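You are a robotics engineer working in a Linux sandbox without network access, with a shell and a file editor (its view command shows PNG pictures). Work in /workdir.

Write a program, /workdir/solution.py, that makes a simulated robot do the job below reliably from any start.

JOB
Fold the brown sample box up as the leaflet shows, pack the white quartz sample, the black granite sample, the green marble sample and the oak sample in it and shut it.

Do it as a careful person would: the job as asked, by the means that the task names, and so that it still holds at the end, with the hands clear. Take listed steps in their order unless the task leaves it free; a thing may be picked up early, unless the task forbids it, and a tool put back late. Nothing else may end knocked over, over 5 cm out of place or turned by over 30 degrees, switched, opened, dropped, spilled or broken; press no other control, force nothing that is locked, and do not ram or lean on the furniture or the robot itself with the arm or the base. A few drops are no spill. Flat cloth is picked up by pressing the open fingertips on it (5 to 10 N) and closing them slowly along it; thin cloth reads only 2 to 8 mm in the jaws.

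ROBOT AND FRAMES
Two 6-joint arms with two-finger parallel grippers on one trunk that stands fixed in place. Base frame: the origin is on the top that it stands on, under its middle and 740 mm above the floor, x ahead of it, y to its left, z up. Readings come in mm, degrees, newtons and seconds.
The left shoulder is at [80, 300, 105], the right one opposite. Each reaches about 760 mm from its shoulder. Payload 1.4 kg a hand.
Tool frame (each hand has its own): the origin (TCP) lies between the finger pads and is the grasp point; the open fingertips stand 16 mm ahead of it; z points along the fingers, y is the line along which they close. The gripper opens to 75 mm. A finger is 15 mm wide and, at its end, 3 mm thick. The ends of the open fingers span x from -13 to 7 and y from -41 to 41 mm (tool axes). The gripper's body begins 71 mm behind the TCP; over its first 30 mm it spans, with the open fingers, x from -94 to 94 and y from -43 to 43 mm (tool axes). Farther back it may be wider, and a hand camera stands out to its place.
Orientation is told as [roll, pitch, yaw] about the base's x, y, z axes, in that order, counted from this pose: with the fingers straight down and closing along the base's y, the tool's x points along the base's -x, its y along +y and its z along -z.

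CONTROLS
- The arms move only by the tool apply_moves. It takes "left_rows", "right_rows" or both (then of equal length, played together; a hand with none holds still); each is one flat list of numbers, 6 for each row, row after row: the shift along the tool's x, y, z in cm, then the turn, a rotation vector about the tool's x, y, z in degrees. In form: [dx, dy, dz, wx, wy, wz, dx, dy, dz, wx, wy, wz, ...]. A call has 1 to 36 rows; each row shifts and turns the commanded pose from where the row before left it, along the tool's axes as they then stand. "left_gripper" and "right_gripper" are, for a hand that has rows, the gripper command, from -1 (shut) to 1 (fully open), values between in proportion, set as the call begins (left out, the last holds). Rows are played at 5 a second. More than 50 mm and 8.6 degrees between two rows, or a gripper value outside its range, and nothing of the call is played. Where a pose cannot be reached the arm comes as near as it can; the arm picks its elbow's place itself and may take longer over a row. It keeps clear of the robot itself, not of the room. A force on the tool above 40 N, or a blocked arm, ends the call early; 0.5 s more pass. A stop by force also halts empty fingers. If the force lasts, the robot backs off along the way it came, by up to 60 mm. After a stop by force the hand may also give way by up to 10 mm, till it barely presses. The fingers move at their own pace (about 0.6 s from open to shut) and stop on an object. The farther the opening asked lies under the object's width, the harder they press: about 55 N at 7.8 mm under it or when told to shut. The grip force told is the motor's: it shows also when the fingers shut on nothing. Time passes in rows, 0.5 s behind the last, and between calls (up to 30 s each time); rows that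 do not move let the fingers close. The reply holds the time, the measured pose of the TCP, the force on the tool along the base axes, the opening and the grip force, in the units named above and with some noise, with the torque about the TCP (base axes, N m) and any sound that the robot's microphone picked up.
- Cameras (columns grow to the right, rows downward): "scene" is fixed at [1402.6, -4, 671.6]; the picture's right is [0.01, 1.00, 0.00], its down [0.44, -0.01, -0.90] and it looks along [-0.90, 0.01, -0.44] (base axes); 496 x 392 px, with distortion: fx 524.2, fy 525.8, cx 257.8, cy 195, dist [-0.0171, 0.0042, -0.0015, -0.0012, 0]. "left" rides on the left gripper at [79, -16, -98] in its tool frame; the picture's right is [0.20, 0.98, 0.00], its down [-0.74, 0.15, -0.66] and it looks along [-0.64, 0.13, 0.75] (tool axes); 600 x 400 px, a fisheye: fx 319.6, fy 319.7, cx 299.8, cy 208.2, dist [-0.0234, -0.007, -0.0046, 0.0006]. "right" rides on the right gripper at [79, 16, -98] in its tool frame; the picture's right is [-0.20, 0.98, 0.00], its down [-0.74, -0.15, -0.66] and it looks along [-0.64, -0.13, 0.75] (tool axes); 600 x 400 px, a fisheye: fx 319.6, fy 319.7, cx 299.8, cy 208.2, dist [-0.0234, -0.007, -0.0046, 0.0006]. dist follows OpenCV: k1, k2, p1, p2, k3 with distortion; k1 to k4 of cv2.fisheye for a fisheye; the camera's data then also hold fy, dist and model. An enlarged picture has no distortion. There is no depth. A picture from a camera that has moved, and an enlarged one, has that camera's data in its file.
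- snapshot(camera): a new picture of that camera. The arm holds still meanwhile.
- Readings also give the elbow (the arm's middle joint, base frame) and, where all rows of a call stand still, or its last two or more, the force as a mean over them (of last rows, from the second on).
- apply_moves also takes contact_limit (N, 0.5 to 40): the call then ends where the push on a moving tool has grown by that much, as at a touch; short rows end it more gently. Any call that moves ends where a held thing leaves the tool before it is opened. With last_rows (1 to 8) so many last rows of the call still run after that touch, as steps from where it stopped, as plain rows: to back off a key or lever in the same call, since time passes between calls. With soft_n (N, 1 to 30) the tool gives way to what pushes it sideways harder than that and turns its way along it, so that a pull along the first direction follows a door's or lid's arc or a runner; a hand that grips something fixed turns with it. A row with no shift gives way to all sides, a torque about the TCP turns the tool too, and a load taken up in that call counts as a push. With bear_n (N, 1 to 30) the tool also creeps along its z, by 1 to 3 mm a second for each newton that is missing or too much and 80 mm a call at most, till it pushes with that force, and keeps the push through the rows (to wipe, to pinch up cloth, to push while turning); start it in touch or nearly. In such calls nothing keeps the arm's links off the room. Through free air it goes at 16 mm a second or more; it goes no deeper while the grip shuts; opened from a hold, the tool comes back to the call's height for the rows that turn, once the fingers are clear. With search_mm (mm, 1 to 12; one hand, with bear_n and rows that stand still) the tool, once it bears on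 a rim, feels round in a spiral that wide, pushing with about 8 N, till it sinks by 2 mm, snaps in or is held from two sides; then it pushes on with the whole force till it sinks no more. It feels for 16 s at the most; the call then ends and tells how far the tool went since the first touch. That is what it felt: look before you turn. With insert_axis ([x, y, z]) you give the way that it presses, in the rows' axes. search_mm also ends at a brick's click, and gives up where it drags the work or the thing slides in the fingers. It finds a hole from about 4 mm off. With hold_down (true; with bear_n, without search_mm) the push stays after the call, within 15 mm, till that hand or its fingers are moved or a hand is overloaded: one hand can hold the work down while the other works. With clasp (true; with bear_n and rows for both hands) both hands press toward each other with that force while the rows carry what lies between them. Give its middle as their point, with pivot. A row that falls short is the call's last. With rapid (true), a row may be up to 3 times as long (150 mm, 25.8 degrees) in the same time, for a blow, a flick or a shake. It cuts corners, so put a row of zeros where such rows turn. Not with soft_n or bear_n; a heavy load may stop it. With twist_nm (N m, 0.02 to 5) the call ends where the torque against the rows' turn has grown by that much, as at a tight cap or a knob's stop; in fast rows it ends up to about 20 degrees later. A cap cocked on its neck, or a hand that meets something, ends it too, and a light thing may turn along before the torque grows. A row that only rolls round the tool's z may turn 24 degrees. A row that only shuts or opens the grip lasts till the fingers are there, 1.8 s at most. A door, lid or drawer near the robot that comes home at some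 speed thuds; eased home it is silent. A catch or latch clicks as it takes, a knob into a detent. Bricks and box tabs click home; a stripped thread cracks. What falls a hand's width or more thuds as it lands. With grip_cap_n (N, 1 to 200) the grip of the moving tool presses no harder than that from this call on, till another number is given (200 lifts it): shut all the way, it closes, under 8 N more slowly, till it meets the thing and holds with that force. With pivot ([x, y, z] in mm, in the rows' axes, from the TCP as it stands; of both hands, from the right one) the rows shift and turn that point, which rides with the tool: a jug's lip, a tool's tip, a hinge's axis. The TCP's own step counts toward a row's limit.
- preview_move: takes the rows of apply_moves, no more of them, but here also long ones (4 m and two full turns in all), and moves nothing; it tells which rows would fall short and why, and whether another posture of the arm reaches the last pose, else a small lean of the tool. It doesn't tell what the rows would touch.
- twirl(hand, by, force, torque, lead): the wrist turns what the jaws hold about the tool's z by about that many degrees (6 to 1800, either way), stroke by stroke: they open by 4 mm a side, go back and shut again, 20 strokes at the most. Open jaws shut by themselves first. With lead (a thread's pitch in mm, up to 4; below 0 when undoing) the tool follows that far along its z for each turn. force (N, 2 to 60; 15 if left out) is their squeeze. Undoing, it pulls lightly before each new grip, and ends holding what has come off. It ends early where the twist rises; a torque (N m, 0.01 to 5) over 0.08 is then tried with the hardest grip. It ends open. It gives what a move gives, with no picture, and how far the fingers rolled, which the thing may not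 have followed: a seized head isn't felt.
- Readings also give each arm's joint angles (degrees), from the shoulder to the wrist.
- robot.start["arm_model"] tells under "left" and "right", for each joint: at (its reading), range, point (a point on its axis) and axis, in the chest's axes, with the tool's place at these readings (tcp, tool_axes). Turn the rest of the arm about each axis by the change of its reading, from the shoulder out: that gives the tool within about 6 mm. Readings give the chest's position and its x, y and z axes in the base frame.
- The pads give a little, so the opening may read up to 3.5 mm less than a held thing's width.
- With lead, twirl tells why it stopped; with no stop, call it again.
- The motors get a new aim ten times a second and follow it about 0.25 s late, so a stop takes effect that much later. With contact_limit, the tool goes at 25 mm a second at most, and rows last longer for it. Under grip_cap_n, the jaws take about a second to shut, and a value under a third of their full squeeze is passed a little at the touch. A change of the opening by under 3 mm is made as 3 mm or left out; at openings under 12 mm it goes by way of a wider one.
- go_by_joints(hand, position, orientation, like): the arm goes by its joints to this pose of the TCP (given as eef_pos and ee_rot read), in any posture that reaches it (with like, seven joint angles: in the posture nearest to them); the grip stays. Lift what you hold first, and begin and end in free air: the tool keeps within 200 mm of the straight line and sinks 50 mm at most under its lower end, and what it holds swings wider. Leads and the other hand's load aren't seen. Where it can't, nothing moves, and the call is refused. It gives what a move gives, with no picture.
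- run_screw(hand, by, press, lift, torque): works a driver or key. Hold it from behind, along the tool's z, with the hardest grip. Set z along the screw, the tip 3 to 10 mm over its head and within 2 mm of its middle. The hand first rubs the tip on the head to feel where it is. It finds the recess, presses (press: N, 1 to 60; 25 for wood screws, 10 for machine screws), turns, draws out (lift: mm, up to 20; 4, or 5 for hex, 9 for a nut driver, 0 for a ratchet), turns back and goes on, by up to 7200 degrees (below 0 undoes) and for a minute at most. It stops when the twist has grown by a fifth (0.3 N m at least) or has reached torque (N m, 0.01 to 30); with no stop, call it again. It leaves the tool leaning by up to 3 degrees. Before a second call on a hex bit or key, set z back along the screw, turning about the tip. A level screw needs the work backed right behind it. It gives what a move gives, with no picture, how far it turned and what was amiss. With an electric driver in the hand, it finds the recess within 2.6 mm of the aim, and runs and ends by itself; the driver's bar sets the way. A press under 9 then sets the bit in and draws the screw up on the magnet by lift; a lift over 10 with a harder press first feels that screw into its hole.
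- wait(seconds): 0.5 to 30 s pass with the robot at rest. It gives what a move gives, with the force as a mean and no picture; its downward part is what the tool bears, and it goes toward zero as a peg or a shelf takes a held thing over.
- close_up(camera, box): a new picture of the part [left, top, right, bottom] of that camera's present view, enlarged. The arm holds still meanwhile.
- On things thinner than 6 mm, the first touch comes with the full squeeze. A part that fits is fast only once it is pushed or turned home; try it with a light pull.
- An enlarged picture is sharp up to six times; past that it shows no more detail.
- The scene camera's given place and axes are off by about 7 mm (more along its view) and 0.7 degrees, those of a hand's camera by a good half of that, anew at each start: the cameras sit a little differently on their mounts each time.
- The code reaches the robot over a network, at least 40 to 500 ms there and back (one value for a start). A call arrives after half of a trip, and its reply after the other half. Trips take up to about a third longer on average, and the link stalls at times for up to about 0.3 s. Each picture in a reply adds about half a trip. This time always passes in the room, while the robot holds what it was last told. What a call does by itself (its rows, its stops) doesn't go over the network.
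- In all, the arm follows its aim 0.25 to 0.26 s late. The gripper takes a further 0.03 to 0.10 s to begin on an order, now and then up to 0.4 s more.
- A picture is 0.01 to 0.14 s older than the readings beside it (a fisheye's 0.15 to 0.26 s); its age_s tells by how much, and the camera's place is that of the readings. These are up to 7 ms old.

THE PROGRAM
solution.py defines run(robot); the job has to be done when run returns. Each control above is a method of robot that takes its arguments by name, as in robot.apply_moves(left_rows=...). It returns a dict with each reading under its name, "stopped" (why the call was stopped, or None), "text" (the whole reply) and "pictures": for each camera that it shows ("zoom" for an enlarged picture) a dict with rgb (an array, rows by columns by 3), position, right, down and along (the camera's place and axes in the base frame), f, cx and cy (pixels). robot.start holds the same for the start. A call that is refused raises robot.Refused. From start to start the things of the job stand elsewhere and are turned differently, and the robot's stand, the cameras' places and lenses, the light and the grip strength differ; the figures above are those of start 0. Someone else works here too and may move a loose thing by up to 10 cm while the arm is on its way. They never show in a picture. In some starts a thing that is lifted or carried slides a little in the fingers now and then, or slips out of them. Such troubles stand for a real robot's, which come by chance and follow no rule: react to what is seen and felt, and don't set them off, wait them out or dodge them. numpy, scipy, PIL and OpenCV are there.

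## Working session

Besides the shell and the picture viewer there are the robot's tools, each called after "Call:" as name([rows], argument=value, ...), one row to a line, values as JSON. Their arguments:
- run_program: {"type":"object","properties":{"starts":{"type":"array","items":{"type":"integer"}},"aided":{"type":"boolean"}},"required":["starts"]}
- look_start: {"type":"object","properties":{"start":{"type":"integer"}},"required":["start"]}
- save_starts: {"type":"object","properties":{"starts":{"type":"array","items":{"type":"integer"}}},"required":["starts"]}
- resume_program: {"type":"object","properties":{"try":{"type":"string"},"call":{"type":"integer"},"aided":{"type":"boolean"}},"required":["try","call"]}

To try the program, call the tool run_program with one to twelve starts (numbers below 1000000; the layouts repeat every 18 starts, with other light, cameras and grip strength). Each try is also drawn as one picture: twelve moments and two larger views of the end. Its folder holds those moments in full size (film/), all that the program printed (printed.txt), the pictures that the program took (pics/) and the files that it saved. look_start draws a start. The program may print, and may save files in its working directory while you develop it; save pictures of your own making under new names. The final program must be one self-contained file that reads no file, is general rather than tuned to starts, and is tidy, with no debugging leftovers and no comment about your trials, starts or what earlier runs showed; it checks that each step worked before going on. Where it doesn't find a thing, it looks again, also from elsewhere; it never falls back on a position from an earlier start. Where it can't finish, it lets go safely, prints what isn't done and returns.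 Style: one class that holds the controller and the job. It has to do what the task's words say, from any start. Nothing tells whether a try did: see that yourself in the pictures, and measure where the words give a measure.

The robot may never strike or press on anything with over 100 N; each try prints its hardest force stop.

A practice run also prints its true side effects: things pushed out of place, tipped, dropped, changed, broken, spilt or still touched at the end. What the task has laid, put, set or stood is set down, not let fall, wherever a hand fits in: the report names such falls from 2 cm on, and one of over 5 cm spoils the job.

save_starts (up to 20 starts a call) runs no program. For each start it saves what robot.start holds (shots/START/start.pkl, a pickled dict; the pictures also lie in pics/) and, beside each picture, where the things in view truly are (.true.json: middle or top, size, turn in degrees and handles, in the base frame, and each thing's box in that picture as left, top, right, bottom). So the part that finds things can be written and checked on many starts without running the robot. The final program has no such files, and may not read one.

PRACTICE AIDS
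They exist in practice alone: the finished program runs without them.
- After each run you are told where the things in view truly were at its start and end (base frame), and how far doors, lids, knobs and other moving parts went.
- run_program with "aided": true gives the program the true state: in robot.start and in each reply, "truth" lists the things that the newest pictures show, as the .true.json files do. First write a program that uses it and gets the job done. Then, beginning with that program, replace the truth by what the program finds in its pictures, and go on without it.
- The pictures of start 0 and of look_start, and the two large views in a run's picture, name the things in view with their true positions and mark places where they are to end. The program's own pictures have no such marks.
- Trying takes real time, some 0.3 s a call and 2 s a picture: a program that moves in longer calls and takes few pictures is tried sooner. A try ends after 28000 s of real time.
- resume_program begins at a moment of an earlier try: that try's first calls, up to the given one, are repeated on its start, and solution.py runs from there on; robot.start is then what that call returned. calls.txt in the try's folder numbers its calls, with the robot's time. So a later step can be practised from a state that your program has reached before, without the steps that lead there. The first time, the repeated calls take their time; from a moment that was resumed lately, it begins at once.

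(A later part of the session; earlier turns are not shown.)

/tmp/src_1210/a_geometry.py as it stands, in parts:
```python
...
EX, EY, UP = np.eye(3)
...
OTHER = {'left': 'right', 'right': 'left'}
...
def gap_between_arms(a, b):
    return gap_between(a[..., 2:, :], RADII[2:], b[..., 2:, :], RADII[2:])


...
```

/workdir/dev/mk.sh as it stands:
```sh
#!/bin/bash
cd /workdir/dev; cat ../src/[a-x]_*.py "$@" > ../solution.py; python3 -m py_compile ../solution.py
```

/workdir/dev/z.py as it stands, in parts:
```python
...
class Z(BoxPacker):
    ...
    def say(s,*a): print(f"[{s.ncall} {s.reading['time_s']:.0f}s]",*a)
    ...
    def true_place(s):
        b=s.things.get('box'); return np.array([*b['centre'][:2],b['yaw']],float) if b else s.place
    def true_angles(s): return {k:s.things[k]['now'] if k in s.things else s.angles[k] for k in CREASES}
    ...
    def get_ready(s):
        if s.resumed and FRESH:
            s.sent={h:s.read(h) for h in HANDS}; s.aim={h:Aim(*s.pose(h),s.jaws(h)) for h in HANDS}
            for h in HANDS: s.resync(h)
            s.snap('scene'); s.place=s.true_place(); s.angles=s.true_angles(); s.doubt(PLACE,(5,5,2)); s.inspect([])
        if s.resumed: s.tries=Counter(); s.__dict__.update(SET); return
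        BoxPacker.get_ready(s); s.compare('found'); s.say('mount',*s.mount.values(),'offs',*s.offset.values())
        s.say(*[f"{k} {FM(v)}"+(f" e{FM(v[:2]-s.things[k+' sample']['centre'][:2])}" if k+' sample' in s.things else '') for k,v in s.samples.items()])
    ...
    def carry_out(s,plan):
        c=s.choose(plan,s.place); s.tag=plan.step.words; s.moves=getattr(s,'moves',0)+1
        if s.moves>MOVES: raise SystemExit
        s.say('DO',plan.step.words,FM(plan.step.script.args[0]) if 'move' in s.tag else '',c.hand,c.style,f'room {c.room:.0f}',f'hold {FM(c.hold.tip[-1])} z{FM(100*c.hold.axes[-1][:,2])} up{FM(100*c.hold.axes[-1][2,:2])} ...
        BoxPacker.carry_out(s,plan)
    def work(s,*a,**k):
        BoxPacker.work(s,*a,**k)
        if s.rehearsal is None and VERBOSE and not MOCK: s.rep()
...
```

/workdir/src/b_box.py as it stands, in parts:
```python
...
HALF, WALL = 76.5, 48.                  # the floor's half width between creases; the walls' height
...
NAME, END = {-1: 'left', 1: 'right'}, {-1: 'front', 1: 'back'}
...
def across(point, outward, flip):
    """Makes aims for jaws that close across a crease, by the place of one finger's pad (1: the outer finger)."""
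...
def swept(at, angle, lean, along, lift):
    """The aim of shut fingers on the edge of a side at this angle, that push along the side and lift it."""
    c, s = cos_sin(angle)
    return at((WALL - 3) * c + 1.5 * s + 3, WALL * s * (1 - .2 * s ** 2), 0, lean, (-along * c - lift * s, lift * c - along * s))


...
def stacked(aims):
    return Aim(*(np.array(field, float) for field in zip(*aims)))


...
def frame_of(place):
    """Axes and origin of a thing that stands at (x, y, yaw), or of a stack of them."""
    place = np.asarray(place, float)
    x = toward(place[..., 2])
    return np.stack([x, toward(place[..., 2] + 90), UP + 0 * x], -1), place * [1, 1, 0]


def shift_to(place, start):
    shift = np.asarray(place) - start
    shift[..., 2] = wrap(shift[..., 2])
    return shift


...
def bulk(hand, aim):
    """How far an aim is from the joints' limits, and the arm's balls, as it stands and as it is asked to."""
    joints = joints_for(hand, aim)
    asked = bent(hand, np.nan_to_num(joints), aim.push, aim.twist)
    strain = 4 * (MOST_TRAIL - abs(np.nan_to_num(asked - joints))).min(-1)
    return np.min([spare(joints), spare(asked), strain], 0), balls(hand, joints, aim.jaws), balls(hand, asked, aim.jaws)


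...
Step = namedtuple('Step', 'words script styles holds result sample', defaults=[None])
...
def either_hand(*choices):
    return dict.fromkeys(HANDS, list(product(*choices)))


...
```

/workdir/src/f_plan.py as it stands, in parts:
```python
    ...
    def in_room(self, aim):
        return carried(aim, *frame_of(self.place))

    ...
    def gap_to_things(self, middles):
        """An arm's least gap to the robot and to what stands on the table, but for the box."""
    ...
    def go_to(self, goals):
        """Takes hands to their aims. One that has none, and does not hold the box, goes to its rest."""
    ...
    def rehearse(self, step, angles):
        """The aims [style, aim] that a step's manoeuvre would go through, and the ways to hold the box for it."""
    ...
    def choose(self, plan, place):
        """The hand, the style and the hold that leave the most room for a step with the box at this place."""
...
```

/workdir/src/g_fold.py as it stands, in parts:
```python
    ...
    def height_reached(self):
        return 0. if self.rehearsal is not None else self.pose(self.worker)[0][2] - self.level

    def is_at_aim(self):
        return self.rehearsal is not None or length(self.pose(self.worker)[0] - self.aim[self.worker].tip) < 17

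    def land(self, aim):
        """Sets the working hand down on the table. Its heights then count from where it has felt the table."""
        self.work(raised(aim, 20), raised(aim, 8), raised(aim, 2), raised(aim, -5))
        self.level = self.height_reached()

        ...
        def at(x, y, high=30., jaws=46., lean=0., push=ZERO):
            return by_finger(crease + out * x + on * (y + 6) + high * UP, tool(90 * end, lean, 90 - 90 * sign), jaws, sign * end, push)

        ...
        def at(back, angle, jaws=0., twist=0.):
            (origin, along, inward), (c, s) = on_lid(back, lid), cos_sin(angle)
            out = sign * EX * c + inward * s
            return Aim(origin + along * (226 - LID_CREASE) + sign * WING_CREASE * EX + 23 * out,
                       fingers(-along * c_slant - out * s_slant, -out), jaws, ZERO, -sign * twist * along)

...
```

Call:
run_program(starts=[0,4], aided=true)

```text
start 0: the program ran to its end; ended at 484 s after 277 calls; force stops 0; side effects: none; picture: runs/101_start0/film.png
truly, at the start (base frame, mm): brown sample box middle [181.0, -24.0, 2.0], turned 44.0 degrees; white quartz sample middle [527.0, 187.0, 14.0], turned -154.0 degrees; brown sample box inside top [179.0, -23.0, 3.0], turned 44.0 degrees; black granite sample middle [410.0, 230.0, 14.0], turned -154.0 degrees; green marble sample middle [458.0, 147.0, 14.0], turned -146.0 degrees; oak sample middle [479.0, 270.0, 14.0], turned -153.0 degrees; blue sample tray middle [469.0, 209.0, 6.0], turned -150.0 degrees; brown sample box inner wall middle [288.0, -136.0, 2.0], turned to 0.0 degrees (shut 90.0, open 0.0); brown sample box wall top middle [269.0, -116.0, 2.0], turned to -0.0 degrees (shut 90.0, open 0.0); brown sample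 box front wall middle [250.0, -97.0, 2.0], turned to -0.0 degrees (shut 90.0, open 0.0); brown sample box left front ear middle [179.0, -167.0, 2.0], turned to -0.0 degrees (shut 90.0, open 0.0); brown sample box right back ear middle [183.0, 118.0, 2.0], turned to 0.0 degrees (shut 90.0, open 0.0); brown sample box right front ear middle [324.0, -28.0, 2.0], turned to -0.0 degrees (shut 90.0, open 0.0); brown sample box right side middle [253.0, 46.0, 2.0], turned to -0.0 degrees (shut 90.0, open 0.0); brown sample box right lid wing middle [107.0, 182.0, 2.0], turned to 0.0 degrees (shut 90.0, open 0.0); brown sample box left side middle [108.0, -94.0, 2.0], turned to -0.0 degrees (shut 90.0, open 0.0)
truly, at the end (base frame, mm): brown sample box middle [182.0, -21.0, 2.0], turned 44.0 degrees; white quartz sample middle [527.0, 187.0, 14.0], turned -154.0 degrees; brown sample box inside top [181.0, -20.0, 3.0], turned 44.0 degrees; black granite sample middle [410.0, 230.0, 14.0], turned -154.0 degrees; green marble sample middle [458.0, 147.0, 14.0], turned -146.0 degrees; oak sample middle [479.0, 270.0, 14.0], turned -153.0 degrees; brown sample box left side middle [110.0, -91.0, 2.0], turned to 0.2 degrees (shut 90.0, open 0.0); brown sample box left front ear middle [180.0, -165.0, 2.0], turned to 0.0 degrees (shut 90.0, open 0.0); brown sample box front wall middle [252.0, -94.0, 2.0], turned to 0.0 degrees (shut 90.0, open 0.0); brown sample box right side middle [255.0, 48.0, 2.0], turned to 0.1 degrees (shut 90.0, open 0.0); brown sample box wall top middle [271.0, -114.0, 2.0], turned to -0.0 degrees (shut 90.0, open 0.0); brown sample box right front ear middle [326.0, -26.0, 2.0], turned to 0.0 degrees (shut 90.0, open 0.0); brown sample box inner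 wall middle [290.0, -133.0, 2.0], turned to -0.0 degrees (shut 90.0, open 0.0); brown sample box back wall middle [113.0, 52.0, 2.0], turned to 0.0 degrees (shut 90.0, open 0.0); brown sample box left back ear middle [40.0, -18.0, 2.0], turned to 0.0 degrees (shut 90.0, open 0.0); brown sample box right back ear middle [186.0, 121.0, 2.0], turned to 0.0 degrees (shut 90.0, open 0.0)
truly, parts that move: brown sample box inner wall turns from 90 (shut) to 0 (open) degrees: 0 at the start, 0 to 0 on the way, -0 at the end; brown sample box wall top turns from 90 (shut) to 0 (open) degrees: -0 at the start, -0 to -0 on the way, -0 at the end; brown sample box front wall turns from 90 (shut) to 0 (open) degrees: -0 at the start, -0 to -0 on the way, 0 at the end; brown sample box left front ear turns from 90 (shut) to 0 (open) degrees: -0 at the start, -0 to 0.1 on the way, 0 at the end; brown sample box right back ear turns from 90 (shut) to 0 (open) degrees: 0 at the start, 0 to 0 on the way, 0 at the end; brown sample box right front ear turns from 90 (shut) to 0 (open) degrees: -0 at the start, -0 to -0 on the way, 0 at the end; brown sample box right side turns from 90 (shut) to 0 (open) degrees: -0 at the start, -0 to 0.1 on the way, 0.1 at the end; brown sample box right lid wing turns from 90 (shut) to 0 (open) degrees: 0 at the start, 0 to 0 on the way, 0 at the end
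END {} trial

start 4: the program ran to its end; ended at 129 s after 79 calls; force stops 0; side effects: sample box is still touched; sample box left side is still touched; picture: runs/101_start4/film.png
truly, at the start (base frame, mm): brown sample box middle [270.0, -59.0, 2.0], turned 39.0 degrees; white quartz sample middle [480.0, 184.0, 14.0], turned -15.0 degrees; brown sample box inside top [269.0, -58.0, 3.0], turned 39.0 degrees; black granite sample middle [541.0, 75.0, 14.0], turned -15.0 degrees; green marble sample middle [559.0, 169.0, 14.0], turned -7.0 degrees; oak sample middle [463.0, 89.0, 14.0], turned -14.0 degrees; brown sample box inner wall middle [367.0, -180.0, 2.0], turned to 0.0 degrees (shut 90.0, open 0.0); brown sample box wall top middle [350.0, -159.0, 2.0], turned to -0.0 degrees (shut 90.0, open 0.0); brown sample box left front ear middle [255.0, -202.0, 2.0], turned to -0.0 degrees (shut 90.0, open 0.0); brown sample box front wall middle [333.0, -137.0, 2.0], turned to -0.0 degrees (shut 90.0, open 0.0); blue sample tray middle [511.0, 129.0, 6.0], turned -11.0 degrees; brown sample box right front ear middle [412.0, -76.0, 2.0], turned to -0.0 degrees (shut 90.0, open 0.0); brown sample box right lid wing middle [215.0, 153.0, 2.0], turned to 0.0 degrees (shut 90.0, open 0.0); brown sample box right back ear middle [285.0, 82.0, 2.0], turned to 0.0 degrees (shut 90.0, open 0.0); brown sample box left side middle [191.0, -122.0, 2.0], turned to -0.0 degrees (shut 90.0, open 0.0); red t-shirt middle [184.0, 496.0, 34.0], its own corners (two of the hem, then the upper outer ends) [[221.0, 501.0, 1.0], [173.0, 468.0, 1.0], [140.0, 406.0, 1.0], [189.0, 562.0, 1.0]], the middle of its top edge [157.0, 474.0, 60.0], 17% lying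 open
truly, at the end (base frame, mm): brown sample box middle [271.0, -58.0, 2.0], turned 39.0 degrees; white quartz sample middle [480.0, 184.0, 14.0], turned -15.0 degrees; brown sample box inside top [269.0, -57.0, 3.0], turned 39.0 degrees; black granite sample middle [541.0, 75.0, 14.0], turned -15.0 degrees; green marble sample middle [559.0, 169.0, 14.0], turned -7.0 degrees; oak sample middle [463.0, 89.0, 14.0], turned -14.0 degrees; brown sample box left side middle [192.0, -121.0, 2.0], turned to 0.1 degrees (shut 90.0, open 0.0); brown sample box left back ear middle [130.0, -43.0, 2.0], turned to 0.1 degrees (shut 90.0, open 0.0); brown sample box back wall middle [208.0, 21.0, 2.0], turned to 0.1 degrees (shut 90.0, open 0.0); brown sample box right side middle [349.0, 5.0, 2.0], turned to 0.1 degrees (shut 90.0, open 0.0); brown sample box right back ear middle [286.0, 83.0, 2.0], turned to 0.1 degrees (shut 90.0, open 0.0); brown sample box left front ear middle [256.0, -201.0, 2.0], turned to 0.0 degrees (shut 90.0, open 0.0); brown sample box front wall middle [334.0, -137.0, 2.0], turned to 0.1 degrees (shut 90.0, open 0.0); brown sample box lid middle [148.0, 95.0, 2.0], turned to -0.1 degrees (shut 90.0, open 0.0); brown sample box left lid wing middle [75.0, 41.0, 2.0], turned to -0.0 degrees (shut 90.0, open 0.0); brown sample box right lid wing middle [216.0, 154.0, 2.0], turned to 0.0 degrees (shut 90.0, open 0.0)
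truly, parts that move: brown sample box inner wall turns from 90 (shut) to 0 (open) degrees: 0 at the start, 0 to 0 on the way, 0 at the end; brown sample box wall top turns from 90 (shut) to 0 (open) degrees: -0 at the start, -0 to -0 on the way, -0 at the end; brown sample box left front ear turns from 90 (shut) to 0 (open) degrees: -0 at the start, -0 to -0 on the way, 0 at the end; brown sample box front wall turns from 90 (shut) to 0 (open) degrees: -0 at the start, -0 to 0.1 on the way, 0.1 at the end; brown sample box right front ear turns from 90 (shut) to 0 (open) degrees: -0 at the start, -0 to -0 on the way, -0 at the end; brown sample box right lid wing turns from 90 (shut) to 0 (open) degrees: 0 at the start, 0 to 0 on the way, 0 at the end; brown sample box right back ear turns from 90 (shut) to 0 (open) degrees: 0 at the start, 0 to 0.1 on the way, 0.1 at the end; brown sample box left side turns from 90 (shut) to 0 (open) degrees: -0 at the start, -0.1 to 11.4 on the way, 0.1 at the end
END {} trial
```

```bash
cd /workdir; grep -h "DO\|\] T \|STOP\|Error" runs/101_start*/log.txt | cut -d']' -f2 | cut -c1-150
```

```text
 DO trial  right (-1, -45) room 17 hold 25,-40,2 z-44,0,-90 up-0,-44
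 T -5 5 4 8.5 1 set 0.0 lvl 0.3 z 0.1 0.3 | 1.7/2 4.6/5 5.7/6 7.9/8 9.7/10 HELD
 T -5 -5 4 8.5 1 set 0.0 lvl 0.1 z 0.4 0.5 | 0.1/1 1.8/2 4.0/4 5.7/5 8.8/8 HELD
 T -12 0 4 8.5 1 set 0.3 lvl 0.1 z -0.4 -0.4 | 3.2/3 5.0/4 7.2/6 8.4/8 9.7/9 HELD
 T -12 -12 4 8.5 1 set 0.0 lvl -0.1 z -0.1 -0.0 | 0.4/1 1.8/2 4.2/4 5.9/5 9.5/8 HELD
 T -20 -8 4 8.5 1 set 0.0 lvl -0.1 z -1.0 -0.8 | 3.1/2 4.4/4 6.8/6 8.5/7 9.7/8 HELD
 T -5 5 12 8.5 1 set 0.0 lvl 0.2 z -0.1 0.4 | 2.1/3 3.5/4 5.8/6 7.9/8 8.6/9 HELD
 T -5 -5 12 8.5 1 set 0.0 lvl -0.0 z 0.2 0.6 | 0.6/1 2.1/3 3.7/4 5.7/6 9.1/9 HELD
 T -12 0 12 8.5 1 set 0.1 lvl -0.2 z -0.4 0.2 | 2.3/3 3.8/4 6.5/7 8.1/8 8.8/9 HELD
 T -12 -12 12 8.5 1 set 0.0 lvl -0.0 z -0.7 -0.0 | 0.5/1 2.2/2 4.8/4 6.8/6 10.7/9 HELD
 T -20 -8 12 8.5 1 set 0.0 lvl -0.2 z -1.3 -0.5 | 2.2/2 4.2/4 6.5/5 8.4/7 9.5/9 HELD
 T -5 5 8 5 1 set 0.0 lvl -0.1 z -0.0 0.4 | 0.7/1 3.6/4 5.4/6 0.5/12 
 T -5 -5 8 5 1 set 0.5 lvl 0.1 z -0.0 0.2 | 0.6/0 2.3/2 4.3/4 6.0/5 9.3/8 HELD
 T -12 0 8 5 1 set 0.1 lvl -0.0 z -0.6 -0.2 | 2.0/2 4.6/4 5.9/6 7.9/8 9.6/9 HELD
 T -12 -12 8 5 1 set 0.0 lvl -0.1 z -0.5 -0.1 | 1.0/1 2.1/2 4.5/4 6.9/6 8.9/8 HELD
 T -20 -8 8 5 1 set 0.1 lvl -0.1 z -1.0 -0.4 | 2.2/1 4.7/4 6.1/5 8.4/7 9.1/8 HELD
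 T -5 5 4 8.5 0 set 0.0 lvl 0.1 z 0.6 0.6 | 7.3/8 HELD
 T -5 -5 4 8.5 0 set 0.0 lvl 0.2 z 0.1 0.2 | 6.0/6 HELD
 T -12 0 4 8.5 0 set 0.1 lvl 0.1 z -0.3 -0.1 | 8.5/8 HELD
 T -12 -12 4 8.5 0 set 0.0 lvl -0.2 z 0.0 0.2 | 5.4/5 HELD
 T -20 -8 4 8.5 0 set 0.0 lvl -0.1 z -0.9 -0.6 | 8.5/8 HELD
 T -5 5 12 8.5 0 set 0.0 lvl 0.2 z -0.3 0.3 | 7.8/8 HELD
 T -5 -5 12 8.5 0 set 0.0 lvl -0.0 z -0.0 0.7 | 6.3/6 HELD
 T -12 0 12 8.5 0 set 0.6 lvl 0.1 z -0.8 0.1 | 9.7/8 HELD
 T -12 -12 12 8.5 0 set 0.0 lvl -0.3 z -0.3 0.4 | 6.3/6 HELD
 T -20 -8 12 8.5 0 set 0.1 lvl -0.1 z -1.5 -0.6 | 9.4/8 HELD
 T -5 5 8 5 0 set 0.1 lvl 0.2 z -0.1 0.3 | 8.3/8 HELD
 T -5 -5 8 5 0 set 0.3 lvl 0.2 z -0.2 0.5 | 7.6/7 HELD
 T -12 0 8 5 0 set 0.2 lvl -0.0 z -0.3 0.0 | 8.9/8 HELD
 T -12 -12 8 5 0 set 0.0 lvl -0.1 z -0.5 0.3 | 6.6/6 HELD
 T -20 -8 8 5 0 set 0.2 lvl -0.1 z -1.1 -0.7 | 8.4/7 HELD
 DO trial  right (-1, 45) room 23 hold 25,40,2 z-31,-31,-90 up-31,-31
 T -5 5 4 8.5 1 set 0.0 lvl 1.2 z -0.1 0.0 | 1.5/2 5.6/5 7.4/6 9.0/8 11.4/10 HELD
 T -5 -5 4 8.5 1 set 0.0 lvl 1.4 z -0.2 -0.0 | 0.4/1 1.1/1 3.1/3 6.0/5 9.9/8 HELD
 T -12 0 4 8.5 1 set 0.0 lvl 1.7 z -0.3 -0.0 | 2.4/2 3.6/3 6.7/5 9.3/8 10.3/9 HELD
 T -12 -12 4 8.5 1 set 0.0 lvl 1.8 z -0.1 0.1 | 1.6/1 2.9/2 5.3/4 7.3/6 10.0/8 HELD
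    raise RuntimeError(trouble)
RuntimeError: a move fell short
```

```bash
cd /workdir; cat > dev/e54.py <<'E'
VERBOSE=False; STAY=True; MOVES=999
class Z(Z):
    def trial(s,sign,flip,y):
        name=f'{NAME[sign]} side'; at=across(sign*HALF*EX+y*EY,sign*EX,flip)
        s.work(at(60,65,0))
        if s.rehearsal is not None: return s.work(at(60,0,0,-12),at(48,0,0,-12,(-8.5,-4)),at(48,10,0,0,(-8,2)))
        bias=shift_to(s.place,s.true_place()); B=frame_of(s.place)[0]; D=4
        for l0,l1,N in [(-12,-12,5),(-12,0,5),(-12,-6,5),(-6,-6,5),(-18,-6,5),(-12,-12,6.5),(-12,-6,6.5),(-12,-8,8.5),(-12,-8,8.5),(-12,-8,8.5)]:
            s.level=0.; A=stacked([s.in_room(at(WALL+12,5,0,l)) for l in (l0,l1)]); r,st,_=bulk(s.worker,A)
            if r.min()<2 or s.gap_to_things(st).min()<2 or gap_between_arms(st,bulk(OTHER[s.worker],s.holding)[1]).min()<3: continue
            s.work(at(WALL+12,30,0,l0),still=2); s.place=s.true_place()+bias
            s.land(at(WALL+12,0,0,l0)); o=[f'set {s.true_angles()[name]:.1f}']
            s.work(at(WALL+12,0,0,l0,(0,-D)),at(WALL+2,0,0,l0,(-N/2-D/4,-D)),at(WALL,0,0,l0,(-N,-D)),at(WALL,0,0,l0,(-N,-2))); o.append(f'{s.true_angles()[name]:.1f}/{s.height_reached():.1f} |'); best=0
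            for a in (8,11,14,17,21,26,32):
                s.work(swept(at,a,l0+(l1-l0)*min(a/14,1),N,np.interp(a,[0,14,32],[0,4.3,5.3])),mm=4); t=s.true_angles()[name]; o.append(f'{t:.1f}/{s.height_reached()-48*np.sin(np.radians(t)):.1f}')
                if not s.is_at_aim(): break
            s.say('T',l0,l1,N,*o,'HELD' if s.is_at_aim() else '')
            s.work(at(WALL,26,0,l0,(0,0)),at(WALL+12,30,0,l0),mm=9)
        s.work(at(60,65,0))
    def run(s):
        s.get_ready()
        plans=[s.rehearse(Step('trial',partial(s.trial,sign),either_hand((1,-1),(-45,0,45)),partial(presses,[(-25*sign,y) for y in (0,-40,40)],12),{}),s.angles) for sign in NAME]
        for p in plans:
            if s.choose(p,s.place).room>10: s.carry_out(p); s.go_to({})
E
dev/mk.sh z.py e54.py
```

```text
(no output)
```

Call:
run_program(starts=[0,2,4], aided=true)

```text
start 0: the program ran to its end; ended at 411 s after 232 calls; force stops 0; side effects: none; picture: runs/102_start0/film.png
truly, at the start (base frame, mm): brown sample box middle [181.0, -24.0, 2.0], turned 44.0 degrees; white quartz sample middle [527.0, 187.0, 14.0], turned -154.0 degrees; brown sample box inside top [179.0, -23.0, 3.0], turned 44.0 degrees; black granite sample middle [410.0, 230.0, 14.0], turned -154.0 degrees; green marble sample middle [458.0, 147.0, 14.0], turned -146.0 degrees; oak sample middle [479.0, 270.0, 14.0], turned -153.0 degrees; blue sample tray middle [469.0, 209.0, 6.0], turned -150.0 degrees; brown sample box inner wall middle [288.0, -136.0, 2.0], turned to 0.0 degrees (shut 90.0, open 0.0); brown sample box wall top middle [269.0, -116.0, 2.0], turned to -0.0 degrees (shut 90.0, open 0.0); brown sample box front wall middle [250.0, -97.0, 2.0], turned to -0.0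 degrees (shut 90.0, open 0.0); brown sample box left front ear middle [179.0, -167.0, 2.0], turned to -0.0 degrees (shut 90.0, open 0.0); brown sample box right back ear middle [183.0, 118.0, 2.0], turned to 0.0 degrees (shut 90.0, open 0.0); brown sample box right front ear middle [324.0, -28.0, 2.0], turned to -0.0 degrees (shut 90.0, open 0.0); brown sample box right side middle [253.0, 46.0, 2.0], turned to -0.0 degrees (shut 90.0, open 0.0); brown sample box right lid wing middle [107.0, 182.0, 2.0], turned to 0.0 degrees (shut 90.0, open 0.0); brown sample box left side middle [108.0, -94.0, 2.0], turned to -0.0 degrees (shut 90.0, open 0.0)
truly, at the end (base frame, mm): brown sample box middle [180.0, -23.0, 2.0], turned 44.0 degrees; white quartz sample middle [527.0, 187.0, 14.0], turned -154.0 degrees; brown sample box inside top [179.0, -22.0, 3.0], turned 44.0 degrees; black granite sample middle [410.0, 230.0, 14.0], turned -154.0 degrees; green marble sample middle [458.0, 147.0, 14.0], turned -146.0 degrees; oak sample middle [479.0, 270.0, 14.0], turned -153.0 degrees; red t-shirt middle [114.0, 567.0, 34.0], its own corners (two of the hem, then the upper outer ends) [[150.0, 572.0, 1.0], [102.0, 538.0, 1.0], [69.0, 477.0, 1.0], [118.0, 633.0, 1.0]], the middle of its top edge [86.0, 545.0, 60.0], 17% lying open; brown sample box left front ear middle [180.0, -166.0, 10.0], turned to 0.0 degrees (shut 90.0, open 0.0); brown sample box inner wall middle [288.0, -135.0, 2.0], turned to -0.0 degrees (shut 90.0, open 0.0); brown sample box right lid wing middle [107.0, 183.0, 2.0], turned to 0.0 degrees (shut 90.0, open 0.0); brown sample box wall top middle [269.0, -116.0, 2.0], turned to -0.0 degrees (shut 90.0, open 0.0); brown sample box right back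 ear middle [181.0, 116.0, 14.0], turned to 0.0 degrees (shut 90.0, open 0.0); blue sample tray middle [469.0, 209.0, 6.0], turned -150.0 degrees; brown sample box front wall middle [250.0, -96.0, 2.0], turned to 0.0 degrees (shut 90.0, open 0.0); brown sample box left side middle [109.0, -92.0, 10.0], turned to 19.9 degrees (shut 90.0, open 0.0); brown sample box right side middle [250.0, 44.0, 14.0], turned to 32.2 degrees (shut 90.0, open 0.0)
truly, parts that move: brown sample box inner wall turns from 90 (shut) to 0 (open) degrees: 0 at the start, 0 to 0 on the way, -0 at the end; brown sample box wall top turns from 90 (shut) to 0 (open) degrees: -0 at the start, -0 to -0 on the way, -0 at the end; brown sample box front wall turns from 90 (shut) to 0 (open) degrees: -0 at the start, -0 to -0 on the way, 0 at the end; brown sample box left front ear turns from 90 (shut) to 0 (open) degrees: -0 at the start, -0 to -0 on the way, 0 at the end; brown sample box right back ear turns from 90 (shut) to 0 (open) degrees: 0 at the start, 0 to 0 on the way, 0 at the end; brown sample box right front ear turns from 90 (shut) to 0 (open) degrees: -0 at the start, -0 to -0 on the way, -0 at the end; brown sample box right side turns from 90 (shut) to 0 (open) degrees: -0 at the start, -0 to 62.6 on the way, 32.2 at the end; brown sample box right lid wing turns from 90 (shut) to 0 (open) degrees: 0 at the start, 0 to 0 on the way, 0 at the end
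END {} trial

start 2: the program ran to its end; ended at 339 s after 219 calls; force stops 0; side effects: none; picture: runs/102_start2/film.png
truly, at the start (base frame, mm): brown sample box middle [234.0, -144.0, 2.0], turned 136.0 degrees; white quartz sample middle [487.0, 121.0, 14.0], turned -131.0 degrees; brown sample box inside top [233.0, -146.0, 3.0], turned 136.0 degrees; black granite sample middle [363.0, 115.0, 14.0], turned -131.0 degrees; green marble sample middle [439.0, 57.0, 14.0], turned -123.0 degrees; oak sample middle [411.0, 179.0, 14.0], turned -130.0 degrees; brown sample box left side middle [306.0, -215.0, 2.0], turned to -0.0 degrees (shut 90.0, open 0.0); brown sample box left front ear middle [377.0, -142.0, 2.0], turned to -0.0 degrees (shut 90.0, open 0.0); brown sample box left back ear middle [235.0, -286.0, 2.0], turned to 0.0 degrees (shut 90.0, open 0.0); blue sample tray middle [425.0, 118.0, 6.0], turned -127.0 degrees; brown sample box front wall middle [304.0, -72.0, 2.0], turned to -0.0 degrees (shut 90.0, open 0.0); brown sample box left lid wing middle [159.0, -350.0, 2.0], turned to 0.0 degrees (shut 90.0, open 0.0); brown sample box back wall middle [163.0, -216.0, 2.0], turned to -0.0 degrees (shut 90.0, open 0.0); brown sample box wall top middle [323.0, -53.0, 2.0], turned to -0.0 degrees (shut 90.0, open 0.0); brown sample box inner wall middle [342.0, -34.0, 2.0], turned to 0.0 degrees (shut 90.0, open 0.0); red t-shirt middle [184.0, 496.0, 34.0], its own corners (two of the hem, then the upper outer ends) [[221.0, 501.0, 1.0], [173.0, 468.0, 1.0], [140.0, 406.0, 1.0], [189.0, 562.0, 1.0]], the middle of its top edge [157.0, 474.0, 60.0], 17% lying open
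truly, at the end (base frame, mm): brown sample box middle [234.0, -145.0, 2.0], turned 135.0 degrees; white quartz sample middle [487.0, 121.0, 14.0], turned -131.0 degrees; brown sample box inside top [232.0, -146.0, 3.0], turned 135.0 degrees; black granite sample middle [363.0, 115.0, 14.0], turned -131.0 degrees; green marble sample middle [439.0, 57.0, 14.0], turned -123.0 degrees; oak sample middle [411.0, 179.0, 14.0], turned -130.0 degrees; red t-shirt middle [184.0, 496.0, 34.0], its own corners (two of the hem, then the upper outer ends) [[221.0, 501.0, 1.0], [173.0, 468.0, 1.0], [140.0, 406.0, 1.0], [189.0, 562.0, 1.0]], the middle of its top edge [157.0, 474.0, 60.0], 17% lying open; brown sample box left back ear middle [232.0, -284.0, 13.0], turned to -0.0 degrees (shut 90.0, open 0.0); brown sample box left lid wing middle [158.0, -350.0, 2.0], turned to 0.0 degrees (shut 90.0, open 0.0); brown sample box left side middle [303.0, -213.0, 14.0], turned to 29.8 degrees (shut 90.0, open 0.0); brown sample box lid middle [95.0, -284.0, 2.0], turned to -0.0 degrees (shut 90.0, open 0.0); brown sample box back wall middle [163.0, -216.0, 2.0], turned to 0.0 degrees (shut 90.0, open 0.0); brown sample box lid flap middle [32.0, -349.0, 2.0], turned to 0.0 degrees (shut 90.0, open 0.0); brown sample box right lid wing middle [29.0, -223.0, 2.0], turned to 0.0 degrees (shut 90.0, open 0.0); brown sample box left front ear middle [375.0, -140.0, 13.0], turned to -0.0 degrees (shut 90.0, open 0.0); brown sample box right back ear middle [94.0, -148.0, 14.0], turned to 0.1 degrees (shut 90.0, open 0.0)
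truly, parts that move: brown sample box left side turns from 90 (shut) to 0 (open) degrees: -0 at the start, -0 to 62.5 on the way, 29.8 at the end; brown sample box left front ear turns from 90 (shut) to 0 (open) degrees: -0 at the start, -0 to -0 on the way, -0 at the end; brown sample box left back ear turns from 90 (shut) to 0 (open) degrees: 0 at the start, 0 to 0 on the way, -0 at the end; brown sample box front wall turns from 90 (shut) to 0 (open) degrees: -0 at the start, -0 to -0 on the way, 0 at the end; brown sample box left lid wing turns from 90 (shut) to 0 (open) degrees: 0 at the start, 0 to 0 on the way, 0 at the end; brown sample box back wall turns from 90 (shut) to 0 (open) degrees: -0 at the start, -0 to 0.1 on the way, 0 at the end; brown sample box wall top turns from 90 (shut) to 0 (open) degrees: -0 at the start, -0 to -0 on the way, -0 at the end; brown sample box inner wall turns from 90 (shut) to 0 (open) degrees: 0 at the start, 0 to 0 on the way, -0 at the end
END {} trial

start 4: the program ran to its end; ended at 309 s after 219 calls; force stops 0; side effects: none; picture: runs/102_start4/film.png
truly, at the start (base frame, mm): brown sample box middle [270.0, -59.0, 2.0], turned 39.0 degrees; white quartz sample middle [480.0, 184.0, 14.0], turned -15.0 degrees; brown sample box inside top [269.0, -58.0, 3.0], turned 39.0 degrees; black granite sample middle [541.0, 75.0, 14.0], turned -15.0 degrees; green marble sample middle [559.0, 169.0, 14.0], turned -7.0 degrees; oak sample middle [463.0, 89.0, 14.0], turned -14.0 degrees; brown sample box inner wall middle [367.0, -180.0, 2.0], turned to 0.0 degrees (shut 90.0, open 0.0); brown sample box wall top middle [350.0, -159.0, 2.0], turned to -0.0 degrees (shut 90.0, open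 0.0); brown sample box left front ear middle [255.0, -202.0, 2.0], turned to -0.0 degrees (shut 90.0, open 0.0); brown sample box front wall middle [333.0, -137.0, 2.0], turned to -0.0 degrees (shut 90.0, open 0.0); blue sample tray middle [511.0, 129.0, 6.0], turned -11.0 degrees; brown sample box right front ear middle [412.0, -76.0, 2.0], turned to -0.0 degrees (shut 90.0, open 0.0); brown sample box right lid wing middle [215.0, 153.0, 2.0], turned to 0.0 degrees (shut 90.0, open 0.0); brown sample box right back ear middle [285.0, 82.0, 2.0], turned to 0.0 degrees (shut 90.0, open 0.0); brown sample box left side middle [191.0, -122.0, 2.0], turned to -0.0 degrees (shut 90.0, open 0.0); red t-shirt middle [184.0, 496.0, 34.0], its own corners (two of the hem, then the upper outer ends) [[221.0, 501.0, 1.0], [173.0, 468.0, 1.0], [140.0, 406.0, 1.0], [189.0, 562.0, 1.0]], the middle of its top edge [157.0, 474.0, 60.0], 17% lying open
truly, at the end (base frame, mm): brown sample box middle [273.0, -57.0, 2.0], turned 39.0 degrees; white quartz sample middle [480.0, 184.0, 14.0], turned -15.0 degrees; brown sample box inside top [272.0, -55.0, 3.0], turned 39.0 degrees; black granite sample middle [541.0, 75.0, 14.0], turned -15.0 degrees; green marble sample middle [559.0, 169.0, 14.0], turned -7.0 degrees; oak sample middle [463.0, 89.0, 14.0], turned -14.0 degrees; red t-shirt middle [184.0, 496.0, 34.0], its own corners (two of the hem, then the upper outer ends) [[221.0, 501.0, 1.0], [173.0, 468.0, 1.0], [140.0, 406.0, 1.0], [189.0, 562.0, 1.0]], the middle of its top edge [157.0, 474.0, 60.0], 17% lying open; brown sample box left front ear middle [261.0, -198.0, 13.0], turned to -0.0 degrees (shut 90.0, open 0.0); brown sample box right lid wing middle [218.0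, 155.0, 2.0], turned to 0.0 degrees (shut 90.0, open 0.0); brown sample box inner wall middle [370.0, -178.0, 2.0], turned to -0.0 degrees (shut 90.0, open 0.0); brown sample box wall top middle [353.0, -157.0, 2.0], turned to -0.0 degrees (shut 90.0, open 0.0); brown sample box front wall middle [336.0, -135.0, 2.0], turned to 0.0 degrees (shut 90.0, open 0.0); brown sample box left side middle [196.0, -118.0, 13.0], turned to 29.0 degrees (shut 90.0, open 0.0); brown sample box lid flap middle [93.0, 167.0, 2.0], turned to 0.0 degrees (shut 90.0, open 0.0); brown sample box right back ear middle [285.0, 82.0, 14.0], turned to 0.1 degrees (shut 90.0, open 0.0); brown sample box lid middle [150.0, 96.0, 2.0], turned to 0.0 degrees (shut 90.0, open 0.0)
truly, parts that move: brown sample box inner wall turns from 90 (shut) to 0 (open) degrees: 0 at the start, 0 to 0 on the way, -0 at the end; brown sample box wall top turns from 90 (shut) to 0 (open) degrees: -0 at the start, -0 to -0 on the way, -0 at the end; brown sample box left front ear turns from 90 (shut) to 0 (open) degrees: -0 at the start, -0 to -0 on the way, -0 at the end; brown sample box front wall turns from 90 (shut) to 0 (open) degrees: -0 at the start, -0 to 0.1 on the way, 0 at the end; brown sample box right front ear turns from 90 (shut) to 0 (open) degrees: -0 at the start, -0 to -0 on the way, -0 at the end; brown sample box right lid wing turns from 90 (shut) to 0 (open) degrees: 0 at the start, 0 to 0 on the way, 0 at the end; brown sample box right back ear turns from 90 (shut) to 0 (open) degrees: 0 at the start, 0 to 0.1 on the way, 0.1 at the end; brown sample box left side turns from 90 (shut) to 0 (open) degrees: -0 at the start, -0 to 61.8 on the way, 29 at the end
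END {} trial
```

```bash
cd /workdir; grep -h "DO\|\] T \|STOP\|Error\|short" runs/102_start*/log.txt | cut -d']' -f2 | cut -c1-150
```

```text
 DO trial  right (-1, -45) room 18 hold 25,-40,2 z-44,0,-90 up-0,-44
 T -12 -12 5 set 0.0 -0.0/0.3 | 6.8/0.1 10.1/0.5 11.7/1.9 -0.0/17.4 
 T -12 0 5 set 0.0 -0.0/0.0 | 9.1/0.5 11.4/1.1 -0.0/20.6 
 T -12 -6 5 set 0.0 0.0/-0.1 | 8.0/0.4 11.4/0.7 13.8/0.9 0.0/21.0 
 T -6 -6 5 set 0.0 -0.0/0.4 | 7.3/0.6 11.3/0.7 13.3/0.5 13.2/2.1 -0.0/22.8 
 T -18 -6 5 set 0.0 -0.0/-0.3 | 7.9/0.3 11.0/0.5 -0.0/14.3 -0.0/20.2 
 T -12 -12 6.5 set 0.0 -0.0/0.1 | 7.6/0.2 9.3/0.3 12.8/0.2 15.0/0.9 17.4/1.0 3.1/17.9 
 T -12 -6 6.5 set 3.1 3.1/0.1 | 12.8/-2.2 15.4/-2.0 18.6/-2.2 19.5/-2.0 23.0/-1.7 25.8/-1.7 32.9/-1.8 HELD
 T -12 -8 8.5 set 11.9 12.1/0.4 | 22.5/-9.8 27.4/-9.5 30.2/-9.6 31.4/-9.6 35.4/-9.5 38.2/-9.4 39.2/-9.2 HELD
 T -12 -8 8.5 set 17.1 17.7/0.2 | 29.4/-14.1 33.8/-13.9 37.6/-13.8 38.1/-13.6 38.7/-13.6 39.7/-13.4 39.7/-11.7 HELD
 T -12 -8 8.5 set 19.3 20.6/1.0 | 32.7/-15.7 36.9/-15.7 38.5/-15.6 38.7/-15.5 39.1/-15.2 39.0/-12.9 39.9/-11.7 HELD
 DO trial  left (-1, -45) room 38 hold -25,-40,2 z44,-0,-90 up0,44
 T -12 -12 5 set 0.0 -0.0/-0.0 | 6.9/0.7 8.5/1.4 11.8/1.6 0.0/15.9 
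 T -12 0 5 set 0.0 0.3/-0.1 | 6.6/0.6 10.1/0.6 11.8/0.7 -0.0/17.0 
 T -12 -6 5 set 0.0 0.1/0.0 | 6.6/0.1 8.7/0.4 12.3/0.4 12.9/0.6 0.5/14.8 
 T -6 -6 5 set 0.5 0.5/0.1 | 6.2/0.5 10.1/0.1 12.6/0.5 14.2/0.3 17.0/0.2 1.1/21.4 
 T -18 -6 5 set 1.1 1.1/-0.2 | 8.5/-1.3 12.8/-1.2 14.6/-0.7 15.5/-0.8 18.8/-0.2 22.4/-0.7 25.4/-0.9 HELD
 T -12 -12 6.5 set 7.0 8.0/1.0 | 15.5/-5.2 17.5/-5.4 22.0/-5.3 23.1/-5.3 25.0/-5.2 30.9/-5.3 37.4/-5.5 HELD
 T -12 -6 6.5 set 14.9 15.3/0.5 | 24.9/-12.3 30.2/-12.2 33.9/-12.5 34.9/-12.1 38.6/-12.3 44.6/-12.1 53.1/-11.8 HELD
 T -12 -8 8.5 set 24.2 24.7/0.3 | 41.4/-19.5 47.6/-19.9 53.2/-19.9 58.5/-20.2 
 T -12 -8 8.5 set 28.4 30.9/1.5 | 50.4/-22.9 56.8/-22.8 61.7/-23.0 
 T -12 -8 8.5 set 31.0 37.3/4.3 | 55.5/-25.0 62.6/-25.3 
 DO trial  right (1, -45) room 40 hold 25,-40,2 z-44,0,-90 up0,44
 T -12 -12 5 set 0.0 -0.0/0.1 | 6.2/0.3 8.2/1.7 0.0/12.3 
 T -12 0 5 set 0.0 0.3/0.4 | 8.3/0.0 12.4/0.5 -0.0/16.1 
 T -12 -6 5 set 0.0 0.1/0.4 | 9.0/0.4 11.4/0.3 13.9/1.3 -0.0/15.2 
 T -6 -6 5 set 0.0 0.0/0.5 | 8.3/0.4 9.6/0.9 12.7/1.0 13.6/1.4 0.0/17.6 
 T -18 -6 5 set 0.0 0.0/-0.1 | 9.4/-0.3 11.0/1.3 0.0/15.3 
 T -12 -12 6.5 set 0.0 0.0/0.0 | 6.4/0.0 10.0/0.4 12.7/0.1 14.7/0.8 16.9/1.0 22.3/0.8 6.7/16.4 
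 T -12 -6 6.5 set 6.7 7.3/1.1 | 17.4/-5.4 20.1/-5.5 24.0/-5.4 26.1/-5.6 28.5/-5.5 32.7/-5.5 38.9/-5.4 HELD
 T -12 -8 8.5 set 15.2 16.0/0.8 | 29.4/-12.3 33.3/-12.5 36.7/-12.4 39.7/-12.4 41.3/-12.4 48.3/-12.6 52.4/-12.2 HELD
 T -12 -8 8.5 set 23.3 26.2/2.3 | 38.8/-19.0 45.0/-19.2 50.5/-19.0 51.6/-19.0 56.0/-18.9 62.5/-18.8 
 T -12 -8 8.5 set 29.0 34.9/4.2 | 48.7/-23.7 55.3/-23.8 60.3/-23.9 
 DO trial  left (1, 0) room 19 hold -25,0,2 z44,-0,-90 up0,44
 T -12 -12 5 set 0.0 0.6/0.3 | 8.2/0.1 9.4/0.6 12.2/0.3 0.0/15.0 
 T -12 0 5 set 0.0 0.0/-0.0 | 6.8/0.4 10.3/0.6 0.0/24.7 
 T -12 -6 5 set 0.0 0.1/-0.0 | 6.7/0.6 10.0/0.7 13.7/0.4 0.0/16.1 
 T -6 -6 5 set 0.0 0.5/0.7 | 7.9/1.0 10.0/0.9 11.9/1.0 0.0/22.4 
 T -18 -6 5 set 0.0 0.2/-0.2 | 7.8/0.1 11.1/0.3 13.6/0.1 14.1/0.2 0.0/27.5 
 T -12 -12 6.5 set 0.0 0.2/0.3 | 5.1/0.5 11.2/0.2 14.8/0.6 15.0/0.5 20.3/0.5 4.1/15.3 
 T -12 -6 6.5 set 4.1 4.7/0.4 | 12.7/-2.9 15.8/-3.1 18.5/-3.1 19.5/-3.2 23.1/-3.2 28.3/-3.0 37.5/-3.2 HELD
 T -12 -8 8.5 set 14.3 18.5/3.1 | 28.4/-11.9 33.7/-11.9 38.9/-12.1 42.4/-11.9 47.4/-12.0 63.4/-11.9 
 T -12 -8 8.5 set 29.2 34.0/3.7 | 58.6/-23.3 
 T -12 -8 8.5 set 29.6 39.3/6.5 | 63.3/-23.8 
 DO trial  right (-1, 45) room 18 hold 25,40,2 z-44,0,-90 up-31,-31
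 T -12 -12 5 set 0.0 0.0/-0.3 | 6.7/0.2 10.1/0.4 0.0/12.4 
 T -12 0 5 set 0.0 0.0/-0.3 | 8.9/-0.3 0.0/12.7 
 T -12 -6 5 set 0.0 0.0/-0.0 | 7.3/0.2 11.6/0.0 0.0/14.0 
 T -6 -6 5 set 0.0 -0.0/0.1 | 5.5/0.3 10.4/0.5 13.0/0.6 0.0/18.8 
 T -18 -6 5 set 0.0 0.0/-0.6 | 9.2/-0.5 11.7/-0.5 0.0/15.8 
 T -12 -12 6.5 set 0.0 -0.0/-0.1 | 5.5/0.3 9.0/0.4 12.6/0.3 14.9/0.1 17.6/0.1 3.7/18.1 
 T -12 -6 6.5 set 3.7 3.6/0.0 | 13.3/-3.1 16.2/-3.4 19.8/-3.2 20.0/-3.2 23.5/-3.1 28.3/-3.3 35.6/-3.3 HELD
 T -12 -8 8.5 set 12.9 12.8/-0.2 | 25.1/-10.9 29.9/-11.0 34.4/-11.0 36.1/-11.1 39.8/-10.9 46.2/-10.8 54.4/-10.9 HELD
 T -12 -8 8.5 set 24.3 24.4/-0.2 | 42.4/-20.2 50.3/-20.4 58.2/-20.5 
 T -12 -8 8.5 set 26.7 29.1/1.4 | 44.6/-22.1 55.0/-22.3 61.8/-22.4 
 DO trial  left (-1, 45) room 34 hold -25,40,2 z44,-0,-90 up0,-44
 T -12 -12 5 set 0.1 0.1/0.1 | 5.5/0.5 7.9/1.2 0.3/12.3 
 T -12 0 5 set 0.3 0.3/0.4 | 7.2/0.6 12.7/0.2 0.0/15.0 
 T -12 -6 5 set 0.0 -0.0/0.1 | 5.7/0.5 12.3/0.4 12.7/0.6 0.0/13.1 0.0/18.0 
 T -6 -6 5 set 0.1 0.0/0.3 | 5.5/1.0 8.5/1.0 12.6/1.4 13.2/1.3 15.4/1.7 0.2/17.8 
 T -18 -6 5 set 0.2 0.2/0.1 | 8.2/-0.0 12.3/-0.4 16.1/-0.0 16.8/-0.4 17.3/-0.0 22.0/0.1 4.2/22.7 
 T -12 -12 6.5 set 4.2 4.3/0.3 | 12.2/-2.8 16.1/-2.9 19.1/-2.8 22.5/-3.2 23.3/-2.9 26.6/-3.1 34.2/-3.0 HELD
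 T -12 -6 6.5 set 12.1 12.1/-0.2 | 22.9/-9.8 25.9/-10.2 31.2/-10.0 32.3/-10.2 36.4/-10.2 40.2/-10.3 48.2/-10.3 HELD
 T -12 -8 8.5 set 20.6 21.2/0.5 | 37.0/-16.7 40.6/-16.6 47.0/-16.9 48.3/-16.7 54.3/-16.9 58.0/-16.5 69.1/-16.6 
 T -12 -8 8.5 set 32.3 36.9/3.1 | 54.4/-25.7 61.6/-25.7 
 T -12 -8 8.5 set 32.3 37.1/3.6 | 56.1/-25.6 62.4/-25.7 
```

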